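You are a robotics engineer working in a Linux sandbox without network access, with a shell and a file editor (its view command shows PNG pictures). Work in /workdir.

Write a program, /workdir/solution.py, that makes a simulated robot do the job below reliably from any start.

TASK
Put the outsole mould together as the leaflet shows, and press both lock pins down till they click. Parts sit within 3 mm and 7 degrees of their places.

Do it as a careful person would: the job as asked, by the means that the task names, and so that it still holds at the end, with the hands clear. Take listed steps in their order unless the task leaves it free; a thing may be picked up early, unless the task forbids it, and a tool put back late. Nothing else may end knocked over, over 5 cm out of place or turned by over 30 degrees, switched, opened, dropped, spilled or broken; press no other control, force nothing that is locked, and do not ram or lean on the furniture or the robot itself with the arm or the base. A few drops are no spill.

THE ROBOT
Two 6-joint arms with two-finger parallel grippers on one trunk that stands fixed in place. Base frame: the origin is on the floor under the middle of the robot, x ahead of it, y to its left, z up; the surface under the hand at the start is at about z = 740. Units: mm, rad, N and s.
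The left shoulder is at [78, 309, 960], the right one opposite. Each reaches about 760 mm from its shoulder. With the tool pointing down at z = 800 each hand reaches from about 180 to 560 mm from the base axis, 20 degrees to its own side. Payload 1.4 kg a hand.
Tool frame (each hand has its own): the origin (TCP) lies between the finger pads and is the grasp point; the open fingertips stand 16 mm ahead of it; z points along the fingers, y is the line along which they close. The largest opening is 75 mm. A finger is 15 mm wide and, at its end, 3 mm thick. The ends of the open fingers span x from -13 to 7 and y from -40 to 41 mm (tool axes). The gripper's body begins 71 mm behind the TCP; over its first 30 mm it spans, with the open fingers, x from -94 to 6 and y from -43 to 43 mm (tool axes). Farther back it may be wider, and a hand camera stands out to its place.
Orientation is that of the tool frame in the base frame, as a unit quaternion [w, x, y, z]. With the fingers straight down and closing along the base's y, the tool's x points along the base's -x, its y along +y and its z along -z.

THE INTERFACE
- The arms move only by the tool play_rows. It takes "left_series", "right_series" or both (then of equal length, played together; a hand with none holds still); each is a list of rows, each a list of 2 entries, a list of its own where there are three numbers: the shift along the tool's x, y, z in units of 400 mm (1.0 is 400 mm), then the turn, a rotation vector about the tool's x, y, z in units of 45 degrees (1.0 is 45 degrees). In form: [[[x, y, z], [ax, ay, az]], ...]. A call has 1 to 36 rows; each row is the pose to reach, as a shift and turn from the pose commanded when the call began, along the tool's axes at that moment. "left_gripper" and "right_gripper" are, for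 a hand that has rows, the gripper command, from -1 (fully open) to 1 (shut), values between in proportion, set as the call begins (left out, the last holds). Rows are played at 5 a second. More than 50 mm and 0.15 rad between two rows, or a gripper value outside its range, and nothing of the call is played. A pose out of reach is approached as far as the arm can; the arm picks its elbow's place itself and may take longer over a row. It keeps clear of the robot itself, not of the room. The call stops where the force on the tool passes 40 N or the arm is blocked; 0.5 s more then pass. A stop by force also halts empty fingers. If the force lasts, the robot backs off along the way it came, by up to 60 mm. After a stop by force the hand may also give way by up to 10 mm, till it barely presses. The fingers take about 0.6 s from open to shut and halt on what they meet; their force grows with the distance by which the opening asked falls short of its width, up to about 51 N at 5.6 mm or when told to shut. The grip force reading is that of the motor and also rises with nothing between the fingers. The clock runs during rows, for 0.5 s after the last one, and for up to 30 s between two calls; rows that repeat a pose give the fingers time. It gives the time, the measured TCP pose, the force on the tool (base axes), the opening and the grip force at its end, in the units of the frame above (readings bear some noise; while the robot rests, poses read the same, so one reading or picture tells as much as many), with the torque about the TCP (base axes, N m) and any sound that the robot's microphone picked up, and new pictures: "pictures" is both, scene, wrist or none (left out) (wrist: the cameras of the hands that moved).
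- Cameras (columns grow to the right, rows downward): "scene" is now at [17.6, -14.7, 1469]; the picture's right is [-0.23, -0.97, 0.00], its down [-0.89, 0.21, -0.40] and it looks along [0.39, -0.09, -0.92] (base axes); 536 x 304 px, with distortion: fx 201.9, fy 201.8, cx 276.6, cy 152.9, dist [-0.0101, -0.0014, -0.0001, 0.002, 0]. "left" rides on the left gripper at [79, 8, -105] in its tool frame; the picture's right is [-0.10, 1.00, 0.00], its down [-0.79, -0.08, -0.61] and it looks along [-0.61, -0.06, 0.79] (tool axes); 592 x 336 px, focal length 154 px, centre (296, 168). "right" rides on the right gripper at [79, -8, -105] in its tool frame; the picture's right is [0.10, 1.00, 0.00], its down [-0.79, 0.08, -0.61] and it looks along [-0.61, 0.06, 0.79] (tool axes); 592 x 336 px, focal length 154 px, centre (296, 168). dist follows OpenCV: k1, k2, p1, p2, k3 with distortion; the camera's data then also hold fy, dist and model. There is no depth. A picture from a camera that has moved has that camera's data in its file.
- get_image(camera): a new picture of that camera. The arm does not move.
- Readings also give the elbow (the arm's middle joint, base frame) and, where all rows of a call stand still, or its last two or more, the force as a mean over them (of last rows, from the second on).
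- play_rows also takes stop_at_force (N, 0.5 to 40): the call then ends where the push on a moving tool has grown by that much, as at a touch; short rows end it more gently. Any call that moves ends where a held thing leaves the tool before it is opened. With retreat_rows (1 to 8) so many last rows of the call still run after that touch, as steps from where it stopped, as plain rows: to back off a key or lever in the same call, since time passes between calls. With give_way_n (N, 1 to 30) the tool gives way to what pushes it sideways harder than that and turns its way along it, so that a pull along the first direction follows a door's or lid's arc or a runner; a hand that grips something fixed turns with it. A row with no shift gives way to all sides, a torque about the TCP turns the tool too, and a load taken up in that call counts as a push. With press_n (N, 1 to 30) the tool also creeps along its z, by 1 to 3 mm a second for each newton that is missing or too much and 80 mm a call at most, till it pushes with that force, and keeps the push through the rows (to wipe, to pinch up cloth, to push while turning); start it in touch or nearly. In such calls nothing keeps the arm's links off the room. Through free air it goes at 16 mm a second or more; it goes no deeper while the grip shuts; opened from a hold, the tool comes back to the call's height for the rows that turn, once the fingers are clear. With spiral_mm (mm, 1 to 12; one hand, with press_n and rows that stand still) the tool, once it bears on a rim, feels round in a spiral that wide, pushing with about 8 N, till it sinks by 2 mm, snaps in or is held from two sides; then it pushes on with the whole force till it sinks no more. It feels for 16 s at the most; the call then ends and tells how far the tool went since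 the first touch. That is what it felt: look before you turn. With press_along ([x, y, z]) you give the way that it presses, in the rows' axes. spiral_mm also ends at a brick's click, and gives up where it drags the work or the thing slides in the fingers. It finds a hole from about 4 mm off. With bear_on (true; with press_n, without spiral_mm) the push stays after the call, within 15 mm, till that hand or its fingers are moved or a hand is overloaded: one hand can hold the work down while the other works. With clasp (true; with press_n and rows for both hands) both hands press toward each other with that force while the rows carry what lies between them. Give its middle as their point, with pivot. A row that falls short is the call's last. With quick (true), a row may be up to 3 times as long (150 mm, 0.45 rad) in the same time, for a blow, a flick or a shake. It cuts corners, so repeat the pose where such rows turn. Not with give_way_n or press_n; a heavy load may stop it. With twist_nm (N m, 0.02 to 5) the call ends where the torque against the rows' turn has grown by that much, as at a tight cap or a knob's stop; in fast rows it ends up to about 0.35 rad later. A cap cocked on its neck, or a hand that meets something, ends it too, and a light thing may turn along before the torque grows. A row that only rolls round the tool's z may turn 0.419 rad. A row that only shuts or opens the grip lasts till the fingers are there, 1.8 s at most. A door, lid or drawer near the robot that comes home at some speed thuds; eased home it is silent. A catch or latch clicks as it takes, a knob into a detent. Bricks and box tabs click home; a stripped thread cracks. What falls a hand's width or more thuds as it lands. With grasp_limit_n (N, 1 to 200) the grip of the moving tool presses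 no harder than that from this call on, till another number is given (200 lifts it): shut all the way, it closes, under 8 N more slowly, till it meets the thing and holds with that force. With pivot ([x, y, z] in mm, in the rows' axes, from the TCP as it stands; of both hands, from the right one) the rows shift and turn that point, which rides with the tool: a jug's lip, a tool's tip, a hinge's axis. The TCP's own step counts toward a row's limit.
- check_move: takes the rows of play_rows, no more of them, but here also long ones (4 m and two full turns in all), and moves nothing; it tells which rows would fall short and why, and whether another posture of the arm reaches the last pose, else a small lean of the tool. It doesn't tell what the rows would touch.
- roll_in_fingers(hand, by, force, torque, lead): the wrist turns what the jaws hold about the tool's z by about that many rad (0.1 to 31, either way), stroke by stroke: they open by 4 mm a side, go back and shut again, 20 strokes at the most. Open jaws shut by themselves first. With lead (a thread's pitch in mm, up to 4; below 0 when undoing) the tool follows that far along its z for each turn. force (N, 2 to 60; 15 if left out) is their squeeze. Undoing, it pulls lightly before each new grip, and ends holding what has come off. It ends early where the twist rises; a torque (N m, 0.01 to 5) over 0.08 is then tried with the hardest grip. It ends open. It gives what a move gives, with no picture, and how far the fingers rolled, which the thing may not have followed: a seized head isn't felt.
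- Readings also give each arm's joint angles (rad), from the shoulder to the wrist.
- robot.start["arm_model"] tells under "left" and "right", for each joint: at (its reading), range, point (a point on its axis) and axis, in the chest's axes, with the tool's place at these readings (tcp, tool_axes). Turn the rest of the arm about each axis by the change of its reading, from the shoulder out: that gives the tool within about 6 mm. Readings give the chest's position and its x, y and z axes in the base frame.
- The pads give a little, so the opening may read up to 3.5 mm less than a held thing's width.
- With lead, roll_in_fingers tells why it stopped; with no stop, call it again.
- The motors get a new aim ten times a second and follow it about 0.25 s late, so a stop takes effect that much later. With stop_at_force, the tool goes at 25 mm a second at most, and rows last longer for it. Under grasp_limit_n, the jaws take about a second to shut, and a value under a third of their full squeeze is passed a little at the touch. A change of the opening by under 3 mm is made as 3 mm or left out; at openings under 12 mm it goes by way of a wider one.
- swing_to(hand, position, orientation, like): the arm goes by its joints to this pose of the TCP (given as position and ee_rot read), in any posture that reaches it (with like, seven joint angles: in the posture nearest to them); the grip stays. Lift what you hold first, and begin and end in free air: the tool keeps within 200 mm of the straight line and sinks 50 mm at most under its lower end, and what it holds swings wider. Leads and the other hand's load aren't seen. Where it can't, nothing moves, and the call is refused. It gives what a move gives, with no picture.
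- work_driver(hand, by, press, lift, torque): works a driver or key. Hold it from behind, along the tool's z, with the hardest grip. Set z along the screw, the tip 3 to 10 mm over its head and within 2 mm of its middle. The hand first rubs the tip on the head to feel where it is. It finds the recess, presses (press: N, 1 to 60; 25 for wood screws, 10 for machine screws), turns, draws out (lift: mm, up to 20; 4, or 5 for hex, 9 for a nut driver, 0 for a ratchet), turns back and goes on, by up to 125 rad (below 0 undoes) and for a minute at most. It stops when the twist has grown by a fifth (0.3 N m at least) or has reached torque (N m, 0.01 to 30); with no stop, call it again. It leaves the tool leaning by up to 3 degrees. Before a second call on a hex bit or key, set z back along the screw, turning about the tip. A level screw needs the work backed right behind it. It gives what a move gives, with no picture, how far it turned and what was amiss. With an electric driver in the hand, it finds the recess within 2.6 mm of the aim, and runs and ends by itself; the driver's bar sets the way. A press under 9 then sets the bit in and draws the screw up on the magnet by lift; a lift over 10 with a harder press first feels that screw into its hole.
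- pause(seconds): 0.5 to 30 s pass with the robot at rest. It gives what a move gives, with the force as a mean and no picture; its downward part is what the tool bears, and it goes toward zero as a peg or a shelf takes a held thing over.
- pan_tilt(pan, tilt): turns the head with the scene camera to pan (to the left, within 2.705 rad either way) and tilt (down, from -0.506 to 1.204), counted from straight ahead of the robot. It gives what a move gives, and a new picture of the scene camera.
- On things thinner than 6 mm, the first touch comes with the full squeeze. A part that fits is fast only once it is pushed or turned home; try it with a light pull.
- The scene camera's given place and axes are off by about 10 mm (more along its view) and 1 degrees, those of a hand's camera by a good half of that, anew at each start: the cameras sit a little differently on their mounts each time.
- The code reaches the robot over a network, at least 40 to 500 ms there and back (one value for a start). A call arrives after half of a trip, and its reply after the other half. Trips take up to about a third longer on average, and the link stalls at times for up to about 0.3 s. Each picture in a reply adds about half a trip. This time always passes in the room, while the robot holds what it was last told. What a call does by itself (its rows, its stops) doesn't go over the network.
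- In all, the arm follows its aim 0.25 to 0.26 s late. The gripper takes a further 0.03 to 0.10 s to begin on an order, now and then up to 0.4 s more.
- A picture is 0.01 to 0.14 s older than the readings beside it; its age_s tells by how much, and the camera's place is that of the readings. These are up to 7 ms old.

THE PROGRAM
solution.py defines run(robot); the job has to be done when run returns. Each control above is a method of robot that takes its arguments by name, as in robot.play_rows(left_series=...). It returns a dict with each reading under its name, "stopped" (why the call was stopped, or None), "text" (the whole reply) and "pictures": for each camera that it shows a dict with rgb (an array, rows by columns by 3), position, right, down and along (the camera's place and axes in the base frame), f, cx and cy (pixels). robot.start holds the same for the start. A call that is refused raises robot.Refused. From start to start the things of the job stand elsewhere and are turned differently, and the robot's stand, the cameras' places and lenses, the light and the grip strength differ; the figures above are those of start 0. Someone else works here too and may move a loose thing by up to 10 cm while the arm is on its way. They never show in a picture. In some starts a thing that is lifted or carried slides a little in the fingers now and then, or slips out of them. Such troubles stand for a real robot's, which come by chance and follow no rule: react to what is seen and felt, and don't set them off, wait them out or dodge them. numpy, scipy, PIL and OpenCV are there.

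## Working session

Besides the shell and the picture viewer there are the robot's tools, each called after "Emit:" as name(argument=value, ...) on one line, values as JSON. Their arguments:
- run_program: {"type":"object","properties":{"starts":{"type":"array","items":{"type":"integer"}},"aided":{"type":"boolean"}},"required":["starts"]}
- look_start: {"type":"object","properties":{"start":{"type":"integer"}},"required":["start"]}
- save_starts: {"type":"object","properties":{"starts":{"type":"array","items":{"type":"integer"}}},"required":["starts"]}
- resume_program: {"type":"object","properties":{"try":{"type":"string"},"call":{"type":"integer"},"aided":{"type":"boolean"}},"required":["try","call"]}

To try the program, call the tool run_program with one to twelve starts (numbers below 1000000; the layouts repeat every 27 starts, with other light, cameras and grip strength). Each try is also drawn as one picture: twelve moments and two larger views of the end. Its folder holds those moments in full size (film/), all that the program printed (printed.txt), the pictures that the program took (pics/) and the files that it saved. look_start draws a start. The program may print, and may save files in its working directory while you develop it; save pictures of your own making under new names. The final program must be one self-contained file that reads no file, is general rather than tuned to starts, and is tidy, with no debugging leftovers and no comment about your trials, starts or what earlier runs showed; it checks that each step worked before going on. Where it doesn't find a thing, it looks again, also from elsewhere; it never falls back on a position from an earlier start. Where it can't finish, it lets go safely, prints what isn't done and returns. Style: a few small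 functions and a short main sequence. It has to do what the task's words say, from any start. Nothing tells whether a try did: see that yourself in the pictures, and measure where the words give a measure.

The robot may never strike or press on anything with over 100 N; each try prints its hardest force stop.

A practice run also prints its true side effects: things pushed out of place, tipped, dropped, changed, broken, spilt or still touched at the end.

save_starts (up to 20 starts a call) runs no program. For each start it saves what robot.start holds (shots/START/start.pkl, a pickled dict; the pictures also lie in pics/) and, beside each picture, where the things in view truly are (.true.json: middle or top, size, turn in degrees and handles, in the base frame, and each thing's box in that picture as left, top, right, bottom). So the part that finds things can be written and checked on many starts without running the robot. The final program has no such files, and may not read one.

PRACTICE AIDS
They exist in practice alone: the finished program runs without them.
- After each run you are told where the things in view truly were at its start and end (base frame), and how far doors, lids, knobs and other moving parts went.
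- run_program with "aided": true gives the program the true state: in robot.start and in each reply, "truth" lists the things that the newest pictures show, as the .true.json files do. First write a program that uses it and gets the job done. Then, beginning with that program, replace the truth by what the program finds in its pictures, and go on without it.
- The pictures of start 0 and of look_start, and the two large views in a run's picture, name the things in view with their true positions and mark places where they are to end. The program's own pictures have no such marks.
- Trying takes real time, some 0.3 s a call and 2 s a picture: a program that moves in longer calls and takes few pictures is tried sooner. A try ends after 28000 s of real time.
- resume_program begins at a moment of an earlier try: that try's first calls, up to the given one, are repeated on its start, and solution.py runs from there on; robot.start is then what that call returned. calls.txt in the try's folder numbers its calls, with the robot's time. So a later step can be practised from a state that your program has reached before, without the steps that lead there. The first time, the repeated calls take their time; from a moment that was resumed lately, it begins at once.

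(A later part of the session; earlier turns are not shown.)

```bash
cd /workdir; ls; wc -l src/*.py; cat mk.sh; cat dev/full.py; ls runs | tail -15
```

```text
__pycache__
an.py
cal1.py
cal2.py
cal3.py
ch.py
core.py
cr.py
d1.txt
d2.txt
dev
dims.py
dry.py
e.py
ed.py
fing.py
fitbase.py
gp.py
hop.py
jl.py
kin.py
kin2.py
kk.py
launch.py
lg.sh
lq.sh
mk.sh
mont.py
ortho.py
p1.py
p2.py
p3.py
p4.py
p5.py
p6.py
par.sh
pics
pl.py
rect.py
replay.py
res.py
res2.py
res3.py
rp.py
runs
shots
sn.py
solution.py
src
src_bak1
src_bak2
src_bak3
src_bak4
src_bak5
src_bak6
src_bak7
src_bak8
start0
t1.py
t10.py
t11.py
t12.py
t13.py
t14.py
t15.py
t16.py
t17.py
t18.py
t19.py
t2.py
t20.py
t21.py
t22.py
t23.py
t24.py
t25.py
t26.py
t27.py
t28.py
t29.py
t3.py
t30.py
t4.py
t5.py
t6.py
t7.py
t8.py
t9.py
t_bl.py
t_body.py
t_body2.py
t_c.py
t_c2.py
t_cap.py
t_cap2.py
t_drag.py
t_far.py
t_gap.py
t_land.py
t_lid.py
t_lid2.py
t_meet.py
t_pk.py
t_refit.py
t_rel.py
t_sl.py
t_st.py
tf.py
tl.py
tr.py
trk.py
v
   153 src/10_geometry.py
   177 src/20_shapes.py
   208 src/30_vision.py
   284 src/40_filter.py
   219 src/50_arm.py
   308 src/60_cell.py
   205 src/70_plan.py
   502 src/80_skills.py
    29 src/90_main.py
  2085 total
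#!/bin/bash
cd /workdir; cat src/*.py dev/hook.py "$@" > solution.py; python3 -m py_compile solution.py
main=real_run
074_start10
074_start14
074_start15
074_start17
075_start10
075_start13
075_start14
075_start19
076_start14
077_start14
078_start14
079_start14
080_start14
081_start14
082_start14
```

```bash
cd /workdir; cat src/80_skills.py
```

```text
# ---------------------------------------------------------------- picking and fitting

# A seat is a place on another part. The part meets it entry mm higher up. half is half the width of
# what goes in, or below zero that of a hole which goes over a peg. Along x, apart points away from a
# neighbour, and snug to the end of the pocket against which the part is to lie; it may be lowered short
# of its place by so many mm. A lock pin's place is where its lock stops it until it is pressed.
Seat = collections.namedtuple('Seat', 'name on place entry half apart snug short', defaults=(0, 0, 0))
SEATS = [
    Seat('stamp', 'base', (*STAMP_AT, 15.5), 7.5, 5.6),
    Seat('arch', 'base', (np.mean(PLATE_X['arch']), 0, POCKET_FLOOR), 13.5, -6.8),
    Seat('heel', 'base', (np.mean(PLATE_X['heel']), 0, POCKET_FLOOR), 5, 22, apart=-1, snug=-1),
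    Seat('toe', 'base', (np.mean(PLATE_X['toe']), 0, POCKET_FLOOR), 5, 28, snug=1, short=4),
    Seat('ball', 'base', (np.mean(PLATE_X['ball']), 0, POCKET_FLOOR), 5, 28, apart=1),
    Seat('filler', 'heel', (0, 0, 16), 8, -3.2, snug=-1),
    Seat('guide pin', 'base', (GUIDE_X, 0, 12), 16, 4.9),
    Seat('guide pin', 'base', (-GUIDE_X, 0, 12), 16, 4.9),
    Seat('frame', 'base', (0, 0, BASE_TOP), 40, -5.6),
    Seat('lid', 'base', (0, 0, 50), 18, -5.6),
    Seat('bush', 'lid', (BUSH_X, 0, 0.5), 7.5, 4.8),
    Seat('vent', 'lid', (VENT_X[1], 0, 0.5), 7.5, 3.1),
    Seat('vent', 'lid', (VENT_X[0], 0, 0.5), 7.5, 3.1),
    Seat('lock pin', 'lid', (LOCK_X, 0, -7), 15, 3.4),
    Seat('lock pin', 'lid', (-LOCK_X, 0, -7), 15, 3.4)]
STOPPED_TIP, LOCKED_TIP = 35, 16
ALONG_X, ALONG_Y = np.eye(3)[:2]
AT_GRIP = np.array([0.5, 0.4, 0.3, 0.7 * DEG, 0.7 * DEG, 2 * DEG])
IN_HAND = np.array([0.1, 0.1, 0.1, 0.3 * DEG, 0.1 * DEG, 0.2 * DEG])
AT_RELEASE = np.array([1.5, 1.5, 2, 2.5 * DEG, 2.5 * DEG, 1.5 * DEG])
IN_SEAT = np.array([0.6, 0.6, 0.2, 0.003, 0.003, 0.006])
IN_PLAY = np.array([1, 1, 0.1, 0.002, 0.002, 0.008])
PUSH = 3.5


def entering(seat, goal, way, lean, shift):
    """The pose of a part that leans towards a way with its low edge at the seat's mouth, shifted from there."""
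    pivot = goal[:3, 3] + seat.half * way + seat.entry * UP
    return pose(pivot + shift, rotation(np.cross(UP, way) * lean)) @ pose(-pivot) @ raised(goal, seat.entry)


def view_line(tool):
    """The level direction in which the hand's camera looks."""
    return unit(np.cross(tool[:3, 1], UP))


def clicked(sounds):
    return 'snap' in sounds or 'click' in sounds


class Fitter(Cell):
    """Picks parts up and fits them."""

    def __init__(self, robot):
        super().__init__(robot)
        self.fitted, self.locked, self.origin = {}, set(), None

    def place_of(self, seat):
        return self.named(seat.on)[0].pose @ pose(seat.place)

    def goal_of(self, seat, stance):
        return pose(self.place_of(seat)[:3, 3] - seat.short * seat.snug * ALONG_X, stance[:3, :3])

    def loosen(self):
        """Allows for the play that the lid, with all that is in it, has on the guide pins."""
        for seat, thing in self.fitted.items():
            if 'lid' in (seat.name, seat.on):
                self.doubt(thing, IN_PLAY)

    def home_in(self, arm, target, tolerance, looks=3):
        """Moves and looks until the tool stands this near to the pose that target gives."""
        def miss():
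            return norm(twist_between(arm.tool(), target())[:3] * (1, 1, 0.4))

        for _ in range(looks):
            for _ in range(4):
                arm.glide(target())
                if miss() < tolerance or miss() > 9:
                    break
            self.look(arm)
            if miss() < tolerance + 0.5:
                break
        if miss() > 6:
            raise Trouble(f'something is in the way of the {arm.name} hand')

    def pick(self, thing, hold):
        arm, turn = hold.arm, inverse(thing.pose) @ hold.start

        def tool(height):
            return raised(thing.pose @ turn @ hold.grip, height)

        doubted = thing in self.suspects
        self.travel(arm, tool(35), hold.opening)
        if 0 <= self.look(arm).shares[thing] < 0.25:
            self.suspects.add(thing)
            self.fallen |= {thing.name} if doubted else set()
            raise Trouble(f'the {thing.name} is not where it was')
        self.home_in(arm, lambda: tool(18), 1.5)
        self.home_in(arm, lambda: tool(0), 1.2, 2)
        arm.squeeze()
        if abs(arm.width + 1 - hold.width) > 4 or arm.width < EMPTY:
            arm.grip(max(arm.width + 10, hold.opening))
            self.doubt(thing, AT_RELEASE)
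            raise Trouble(f'the {thing.name} is not between the fingers')
        thing.pose = self.origin = thing.pose @ turn
        self.hand_over(thing, arm)
        off = thing.pose @ hold.grip
        thing.pose = pose((0, -off[1, 3], 0)) @ thing.pose
        self.doubt(thing, AT_GRIP * (1 + 6 * norm(turn[:2, 2])))
        self.look(arm)
        arm.glide(raised(arm.tool(), 30))
        self.check_load(arm)

    def check_load(self, arm):
        """Sees from each camera at hand whether the held part has slid down or swung between the pads."""
        thing = arm.load
        slide = np.r_[-arm.tool()[2, :3], 0, 0, 0]
        swing = carried_twist(pose((0, 0, 10)), thing.pose) @ (0, 0, 0, 0, (2 if self.watchers else 0.5) * DEG, 0)
        slip = np.c_[0.4 * slide, swing, np.diag(IN_HAND)]
        self.doubt(thing, slip)
        view = self.picture((self.watchers or [arm])[0])
        if 0 <= self.look(view.arm, view).shares[thing] < 0.75:
            guesses = [(nudged(thing.pose, far * slide), 4 * slip) for far in (0, -5, 5, 10)] + [(thing.pose, 12 * slip)]
            self.reconsider(view, thing, guesses, 0.42 + 0.72 * view.shares[thing])
        if self.watchers:
            self.look(arm)

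    def ways_in(self, arm, seat, goal, line, full):
        """The directions along a line in which the held part may be drawn into a seat, best first, each with its lean."""
        grip, found = inverse(arm.load.pose), []

        def cost(way, lean):
            tools = np.array([entering(seat, goal, way, lean, way * along - 2 * UP) @ grip for along in (-8, 3)])
            return arm.strain(tools).max() - 5 * min(hand_clearance(tools, {arm.width}, self.standing()), 0)

        for way in (line, -line):
            found.append(min(((cost(way, full * share) + 12 * (1 - share), way, full * share) for share in (1, 0.7, 0.4)),
                             key=lambda option: option[0]))
        found.sort(key=lambda option: option[0])
        return [option[1:] for option in found if option[0] <= found[0][0] + 8]

    def hover(self, arm, tool, watched):
        """Brings the held part close over its seat; tool gives the pose for a height over the seat's mouth."""
        self.loosen()
        if norm(twist_between(arm.tool(), tool(12))[:2]) > 25:
            self.travel(arm, tool(28))
            self.check_load(arm)
        if watched:
            self.watch(arm)
        arm.glide(tool(13))
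        arm.settle_aim()
        self.check_load(arm)
        self.home_in(arm, lambda: tool(3), 1, 2)

    def slip_between(self, arm, seat, stance, shift, attempt):
        """Tips the held plate, slides it down along one neighbour, and rights it between the two."""
        slot = seat._replace(entry=arm.load.prisms[0].top, half=arm.load.extent[0])
        sides = sorted(self.ways_in(arm, slot, stance, ALONG_X, 12 * DEG), key=lambda option: option[0][0])
        side, tip = sides[attempt // 2 % len(sides)]

        def tool(gap, up, lean=tip):
            where = entering(slot, self.goal_of(seat, stance), side, lean, shift - gap * side + up * UP)
            return where @ inverse(arm.load.pose)

        self.hover(arm, lambda up: tool(5, up), attempt)
        arm.creep(tool(5, -4), 1.5, (2, 3, 0.8))
        push = 1.5 * side - 2 * UP
        arm.urge([(tool(1, -6), 0 * UP, 4), (tool(-1, -9), push, 5), (tool(-1, -9, 0), push, 7)])

    def feel_in(self, arm, seat, stance, way, lean, aside, attempt):
        """Leans the held part, draws its low edge over the seat until it catches, and rights it."""
        back, apart = -min(abs(seat.half) + 3.5, 8), seat.apart * ALONG_X

        def tool(along, up, leaning=1, gap=0):
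            shift = way * along + np.cross(UP, way) * aside + UP * up + apart * gap
            return entering(seat, self.goal_of(seat, stance), way, lean * leaning, shift) @ inverse(arm.load.pose)

        if seat.name == 'ball':
            self.slip_between(arm, seat, stance, back * way, attempt)
        else:
            self.hover(arm, lambda up: tool(back, up, gap=4), attempt or seat.name == 'lid')
        down, drag = -PUSH * UP - 1.5 * apart, 0.6 * PUSH * way
        arm.urge([(tool(back, 2), -apart, 2 + 2 * abs(seat.apart)), (tool(back, -1), down, 3), (tool(3, -2), down + drag, 12)])
        arm.urge([(arm.tool(), down + drag, 1), (tool(0, -3, 0), down + 0.5 * drag, 5), (tool(0, -5, 0), -PUSH * UP, 3)])

    def sink(self, arm, seat, goal):
        """Pushes the held part down into its seat, rocking it where it sticks; tells whether it went in."""
        thing = arm.load

        def offset():
            return thing.where()[:3, 3] - goal[:3, 3]

        def tool(shift, turn=0):
            return pose(shift) @ goal @ pose(axes=rot_z(turn)) @ inverse(thing.pose)

        for _ in range(8):
            height = offset()[2]
            if norm(offset()[:2]) > 9 or height < 0.5:
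                break
            arm.urge([(arm.tool(), -PUSH * UP, 1), (tool(UP * max(height - 12, -2)), -PUSH * UP, 6)])
            if offset()[2] > max(height - 3, 1):
                height = offset()[2]
                arm.urge([(tool(1.5 * way + UP * (height - 1), way[0] * DEG), 2.5 * (way - UP), 4)
                          for way in (ALONG_Y, -ALONG_Y, ALONG_X, -ALONG_X)] + [(tool(UP * (height - 3)), -PUSH * UP, 4)])
                if offset()[2] > height - 3:
                    break
        arm.settle_aim()
        self.check_load(arm)
        return norm(offset()[:2]) < 9 and offset()[2] < max(seat.entry - 10, seat.entry / 2)

    @staticmethod
    def push_snug(arm, seat):
        """Slides the held part to the end of its seat, with the fingertips raised over the pocket's rim."""
        lift = np.clip(BASE_TOP + 2.5 - moved(arm.tool(), FINGER_CORNERS)[:, 2].min(), 0, 2.5)
        arm.creep(raised(arm.tool(), lift), 1.5, (4, 4, 0.8))
        snug = pose((3 + seat.short) * seat.snug * ALONG_X) @ arm.tool()
        arm.urge([(arm.tool(), 0 * UP, 1), (snug, seat.snug * (1 + seat.short / 4) * ALONG_X, 4 + seat.short)])
        arm.settle_aim()

    def insert(self, arm, seat, stance):
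        """Feels the held part into its seat; the other hand watches the lid, and any part that missed once.

        Into a round seat it is drawn along the camera's view, in which places are least well known.
        """
        line = view_line(stance @ inverse(arm.load.pose)) if seat.name in (*ROUND, 'arch') else ALONG_Y
        lean = math.copysign(min(12 * DEG, 1.75 / abs(seat.half)), seat.half)
        for attempt, aside in enumerate((0, 0, 0, 0) if seat.name in ('heel', 'ball') else (0, 0, 0, 1.5, -1.5, -1.5, 1.5)):
            ways = self.ways_in(arm, seat, stance, line, lean)
            self.feel_in(arm, seat, stance, *ways[attempt % len(ways)], aside, attempt)
            if self.sink(arm, seat, self.goal_of(seat, stance)):
                break
            arm.glide(raised(arm.tool(), self.place_of(seat)[2, 3] + seat.entry + 13 - arm.load.where()[2, 3]))
        else:
            raise Trouble(f'the {seat.name} does not go in')
        if seat.snug:
            self.push_snug(arm, seat)
        if seat.name == 'lid':
            self.steer(arm, lambda: raised(self.place_of(seat), 3))
            self.set_down(arm, self.place_of(seat), 2)

    def steer(self, arm, target):
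        """Moves and looks until the held part stands in the pose that target gives."""
        thing = arm.load
        for _ in range(3):
            arm.glide(target() @ inverse(thing.pose), 4)
            arm.creep(target() @ inverse(thing.pose), 2.5, (0.9, 0.9, 2.5))
            self.check_load(arm)
            miss = twist_between(thing.where(), target())
            if norm(miss[:2]) < 1.5 and norm(miss[3:5]) < 2 * DEG:
                break

    def set_down(self, arm, where, push):
        """Lowers the held part straight down to a pose; gives the height over it at which it was held up."""
        return -arm.creep(where @ inverse(arm.load.pose), push, (9, 9, 0.6))[2]

    def thread(self, arm, seat, stance):
        """Lowers a part upright into its hole in the lid."""
        def over_hole(height):
            return pose((*self.place_of(seat)[:2, 3], LID_TOP + height), stance[:3, :3])

        self.loosen()
        self.travel(arm, over_hole(22) @ inverse(arm.load.pose))
        self.watch(arm)
        self.check_load(arm)
        for _ in range(5):
            self.steer(arm, lambda: over_hole(5))
            if self.set_down(arm, over_hole(-7), 3) < 2.5:
                break
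            self.loosen()
        else:
            return self.insert(arm, seat, stance)
        if seat.name == 'lock pin':
            self.centre_lid(arm, seat, stance)

    def centre_lid(self, arm, seat, stance):
        """Shifts the lid by the lock pin that stands in it, until its hole is over the one in the base.

        The lock snatches the falling pin into line, and a lid that is jerked along throws its vents out.
        """
        for _ in range(7):
            self.loosen()
            self.check_load(arm)
            off = ((self.place_of(seat) + arm.load.where())[:2, 3]) / 2 - seat.place[:2]
            if norm(off) < 0.55:
                break
            where = pose((*(seat.place[:2] - 0.4 * unit(off)), LID_TOP - 7), stance[:3, :3])
            arm.creep(where @ inverse(arm.load.pose), 2.5, (0.55, 0.55, 2))

    def put_down(self, arm, where):
        def tool(height):
            return raised(where, height) @ inverse(arm.load.pose)

        self.travel(arm, tool(20))
        arm.settle_aim()
        self.check_load(arm)
        arm.urge([(tool(0), np.zeros(3), 5), (tool(-1.5), -1.5 * UP, 3)])
        arm.settle_aim()

    def release(self, arm):
        thing = arm.load
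        self.hand_over(thing, None)
        arm.grip(min(arm.width + 8, OPEN))
        self.doubt(thing, AT_RELEASE)
        arm.glide(raised(arm.tool(), 30))
        arm.settle_aim()
        views = [self.look(eye) for eye in (*self.watchers, arm)]
        self.eyes.append((views[-1].camera[:3, 3], thing.top()))
        if 0 <= max(view.shares[thing] for view in views) < 0.3:
            self.fallen.add(thing.name)
            self.suspects.add(thing)

    def recover(self):
        """Gets the working hand empty and clear after a step that failed."""
        arm, thing = self.arm, self.arm.load
        arm.read(arm.robot.pause(seconds=1))
        if thing and arm.width < EMPTY:
            self.hand_over(thing, None)
            self.fallen.add(thing.name)
            self.forget(thing)
        arm.settle_aim()
        arm.glide(raised(arm.tool(), max(110 - arm.tool()[2, 3], 10)))
        if arm.load:
            rest = pose(axes=thing.where()[:3, :3])
            rest = pose(axes=rot_z(heading(rest))) if rest[2, 2] > 0.8 else rest
            spots = list(free_spots(self, thing, raised(rest, -moved(rest, thing.corners)[:, 2].min())))
            spots = [self.origin] if moved(self.origin, thing.corners)[:, 2].min() < 5 else spots
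            if not spots:
                raise Trouble(f'there is no room to put the {thing.name} down')
            self.put_down(arm, min(spots, key=lambda where: arm.strain(where @ inverse(thing.pose))))
            self.release(arm)

    def attempt(self, step, *arguments):
        """Gives the result of a step, or None, with the hand empty and clear again, if it fails."""
        with contextlib.suppress(Trouble):
            return step(*arguments)
        self.arm.failures.append(self.arm.angles)
        for _ in range(2):
            with contextlib.suppress(Trouble):
                return self.recover()
        return self.recover()

    def plan(self, thing, seat):
        """The hold for the next leg of a part's way to a seat; a like seat or the table may serve for a new grip."""
        start, goal = Site(self, thing, thing.pose), Site(self, thing, self.place_of(seat), seat)
        hold = first_hold(start, [], goal)
        if not hold or hold.cost > 12:
            twins = [Site(self, thing, self.place_of(twin), twin) for twin in SEATS if twin.name == seat.name
                     and twin is not seat and twin not in self.fitted and seat.name in RACK_SEATS]
            hold = first_hold(start, twins, goal)
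            if not hold or seat.name not in RACK_SEATS:
                spots = free_spots(self, thing, rests(thing.name)[0])
                hold = first_hold(start, [Site(self, thing, where) for where in spots], goal)
        return hold

    def drag(self, thing):
        """Presses the side of the shut fingertips on a part that no hand can take, and draws it to a better place."""
        def tool(end, height):
            return raised(thing.pose @ end, height)

        arm, shift, *ends = best_stroke(self, thing)
        first, last = inverse(thing.pose) @ ends
        self.travel(arm, tool(first, 25), 0)
        self.look(arm)
        self.home_in(arm, lambda: tool(first, 6), 2)
        down, along = -5 * UP, 2 * unit(shift)
        arm.urge([(tool(first, -2), 0 * UP, 4), (tool(first, -3), down, 3), (tool(last, -3), down + along, 22)])
        arm.settle_aim()
        arm.glide(raised(arm.tool(), 25))
        thing.pose = pose(0.7 * shift) @ thing.pose

    def is_seated(self, thing, seat):
        """Tells whether a part lies in its seat; where it seems not to, it is looked at from further sides."""
        wide, high, askew = (5, 5.5, 10 * DEG) if thing.name == 'lock pin' else (3.2, 2.2, 6 * DEG)
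        self.loosen()
        for _ in range(3):
            self.doubt(thing, ABOUT)
            view = self.look_at(thing.top(), 130 + thing.extent[0] / 2)
            self.reconsider(view, thing, [(self.place_of(seat), ABOUT)], max(view.shares[thing] + 0.1, 0.3))
            twist = twist_between(self.place_of(seat), thing.pose)
            upright = thing.pose[2, 2] > math.cos(askew) and (thing.name in ROUND or abs(twist[5]) < askew)
            if view.shares[thing] > 0.2 and norm(twist[:2]) < wide and twist[2] < high and upright:
                return True
        return False

    def press(self, pin):
        """Presses a lock pin with the shut fingertips, harder and harder; tells whether it is home."""
        def tool(axes, tip):
            return pose((*pin.top()[:2], tip + pin.prisms[0].top) - axes @ FINGERTIP, axes)

        options = [(arm, hand_axes(arm.bearing(pin.pose[:3, 3]), pitch * DEG), pitch)
                   for arm in self.arms for pitch in range(10, 50, 5)]
        arm, axes, _ = min(options, key=lambda option: option[0].strain(tool(option[1], 50)) + option[2] / 5)
        self.travel(arm, tool(axes, pin.pose[2, 3] + 20), 0)
        arm.settle_aim()
        self.look(arm)
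        self.home_in(arm, lambda: tool(axes, pin.pose[2, 3] + 7), 1)
        arm.heard, touch, force = '', tool(axes, pin.pose[2, 3] - 1), np.zeros(3)
        with contextlib.suppress(Trouble):
            arm.urge([(touch, force, 5)])
            while force[2] > -50 and not clicked(arm.heard):
                drift = (arm.tool() - touch)[:3, 3]
                touch, before, force = raised(touch, drift[2]), force, force - 3 * UP - drift * (0.25, 0.25, 0)
                arm.urge([(touch, before, 1), (touch, force, 3)])
            arm.urge([(touch, force, 1), (arm.tool(), 0 * UP, 1 + int(norm(force) / 3))])
        arm.settle_aim()
        arm.glide(tool(axes, 55))
        pin.pose = pose((*pin.pose[:2, 3], LOCKED_TIP if clicked(arm.heard) else STOPPED_TIP))
        self.doubt(pin, 2 * ABOUT)
        view = self.look(arm)
        self.reconsider(view, pin, [(pose((*pin.pose[:2, 3], LOCKED_TIP)), ABOUT)], max(view.shares[pin] + 0.1, 0.3))
        return clicked(arm.heard) or pin.pose[2, 3] < LOCKED_TIP + 2

    def loose(self, names):
        return [thing for thing in self.things if thing.name in names and thing not in self.fitted.values()]

    def search_seats(self, name):
        """Looks whether a part that fell has gone into a seat for its kind, in the rack or in the mould."""
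        for where in self.rack_places(name) + [self.place_of(seat) for seat in SEATS if seat.name == name]:
            if name in self.missing and all(norm((thing.pose - where)[:2, 3]) > 10 for thing in self.named(name)):
                thing = self.add(name, where, IN_RACK)
                if self.look_at(thing.top(), 140 + thing.extent[0] / 2).shares[thing] > 0.45:
                    self.missing.remove(name)
                else:
                    self.remove(thing)

    def locate(self, seat):
        """Finds the part for a seat afresh, as it may have been moved or mistaken for a like one."""
        def nearest():
            return min(self.loose([seat.name]), key=lambda thing: norm(thing.pose[:2, 3] - self.place_of(seat)[:2, 3]))

        doubtful, wanted = set(self.suspects), [seat.name]
        if self.loose([seat.name]) and seat.name not in RACK_SEATS:
            doubtful.add(nearest())
        for thing in self.loose([seat.name for seat in SEATS]):
            on_table = moved(thing.pose, thing.corners)[:, 2].min() < 5
            if thing in doubtful and on_table or thing in self.suspects and thing.name == seat.name in self.fallen:
                self.forget(thing)
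                wanted.append(thing.name)
        for _ in range(4):
            if seat.name in self.fallen:
                self.attempt(self.search_seats, seat.name)
            self.survey(wanted)
            if 'stamp' in self.missing:
                self.attempt(self.peek, 'stamp')
            if self.loose([seat.name]):
                return nearest()
            wanted = [seat.name]
            for thing in self.loose(LOOSE['green'] if seat.name in LOOSE['green'] else []):
                self.forget(thing)
        raise Trouble(f'the {seat.name} is not to be found')

    def carry(self, thing, seat):
        """Takes a part to its seat, or one leg of the way."""
        hold = self.plan(thing, seat)
        if not hold:
            return self.drag(thing)
        self.pick(thing, hold)
        if hold.seat:
            (self.thread if seat.on == 'lid' else self.insert)(hold.arm, hold.seat, hold.goal)
        else:
            self.put_down(hold.arm, hold.goal)
        self.release(hold.arm)

    def accept(self, thing, seat):
        """Counts a part as fitted if it is seen to lie in its seat."""
        near = norm((thing.pose - self.place_of(seat))[:2, 3]) < 15
        if near and thing.pose[2, 2] > 0.8 and self.is_seated(thing, seat):
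            self.fitted[seat] = thing
            if seat.name != 'lock pin':
                thing.pose = self.place_of(seat)
                self.doubt(thing, IN_SEAT, afresh=True)

    def bring(self, thing, seat):
        self.accept(thing, seat)
        if seat not in self.fitted:
            self.carry(thing, seat)
            self.accept(thing, seat)

    def fit(self, seat):
        for arm in self.arms:
            arm.failures = []
        for _ in range(10):
            self.attempt(self.bring, self.locate(seat), seat)
            if seat in self.fitted:
                return
        raise Trouble(f'the {seat.name} is not in its place')

    def mend(self):
        """Looks whether the parts in the lid are still there, and puts back any that was shaken out."""
        for seat in SEATS:
            if seat.on == 'lid' and seat.name != 'lock pin':
                thing = self.fitted[seat]
                if not self.is_seated(thing, seat):
                    self.fallen.add(thing.name)
                    self.forget(self.fitted.pop(seat))
                    self.fit(seat)

    def lock(self, seat):
        for _ in range(3):
            if self.attempt(self.press, self.fitted[seat]):
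                return self.locked.add(seat)
        raise Trouble('a lock pin does not click')
```

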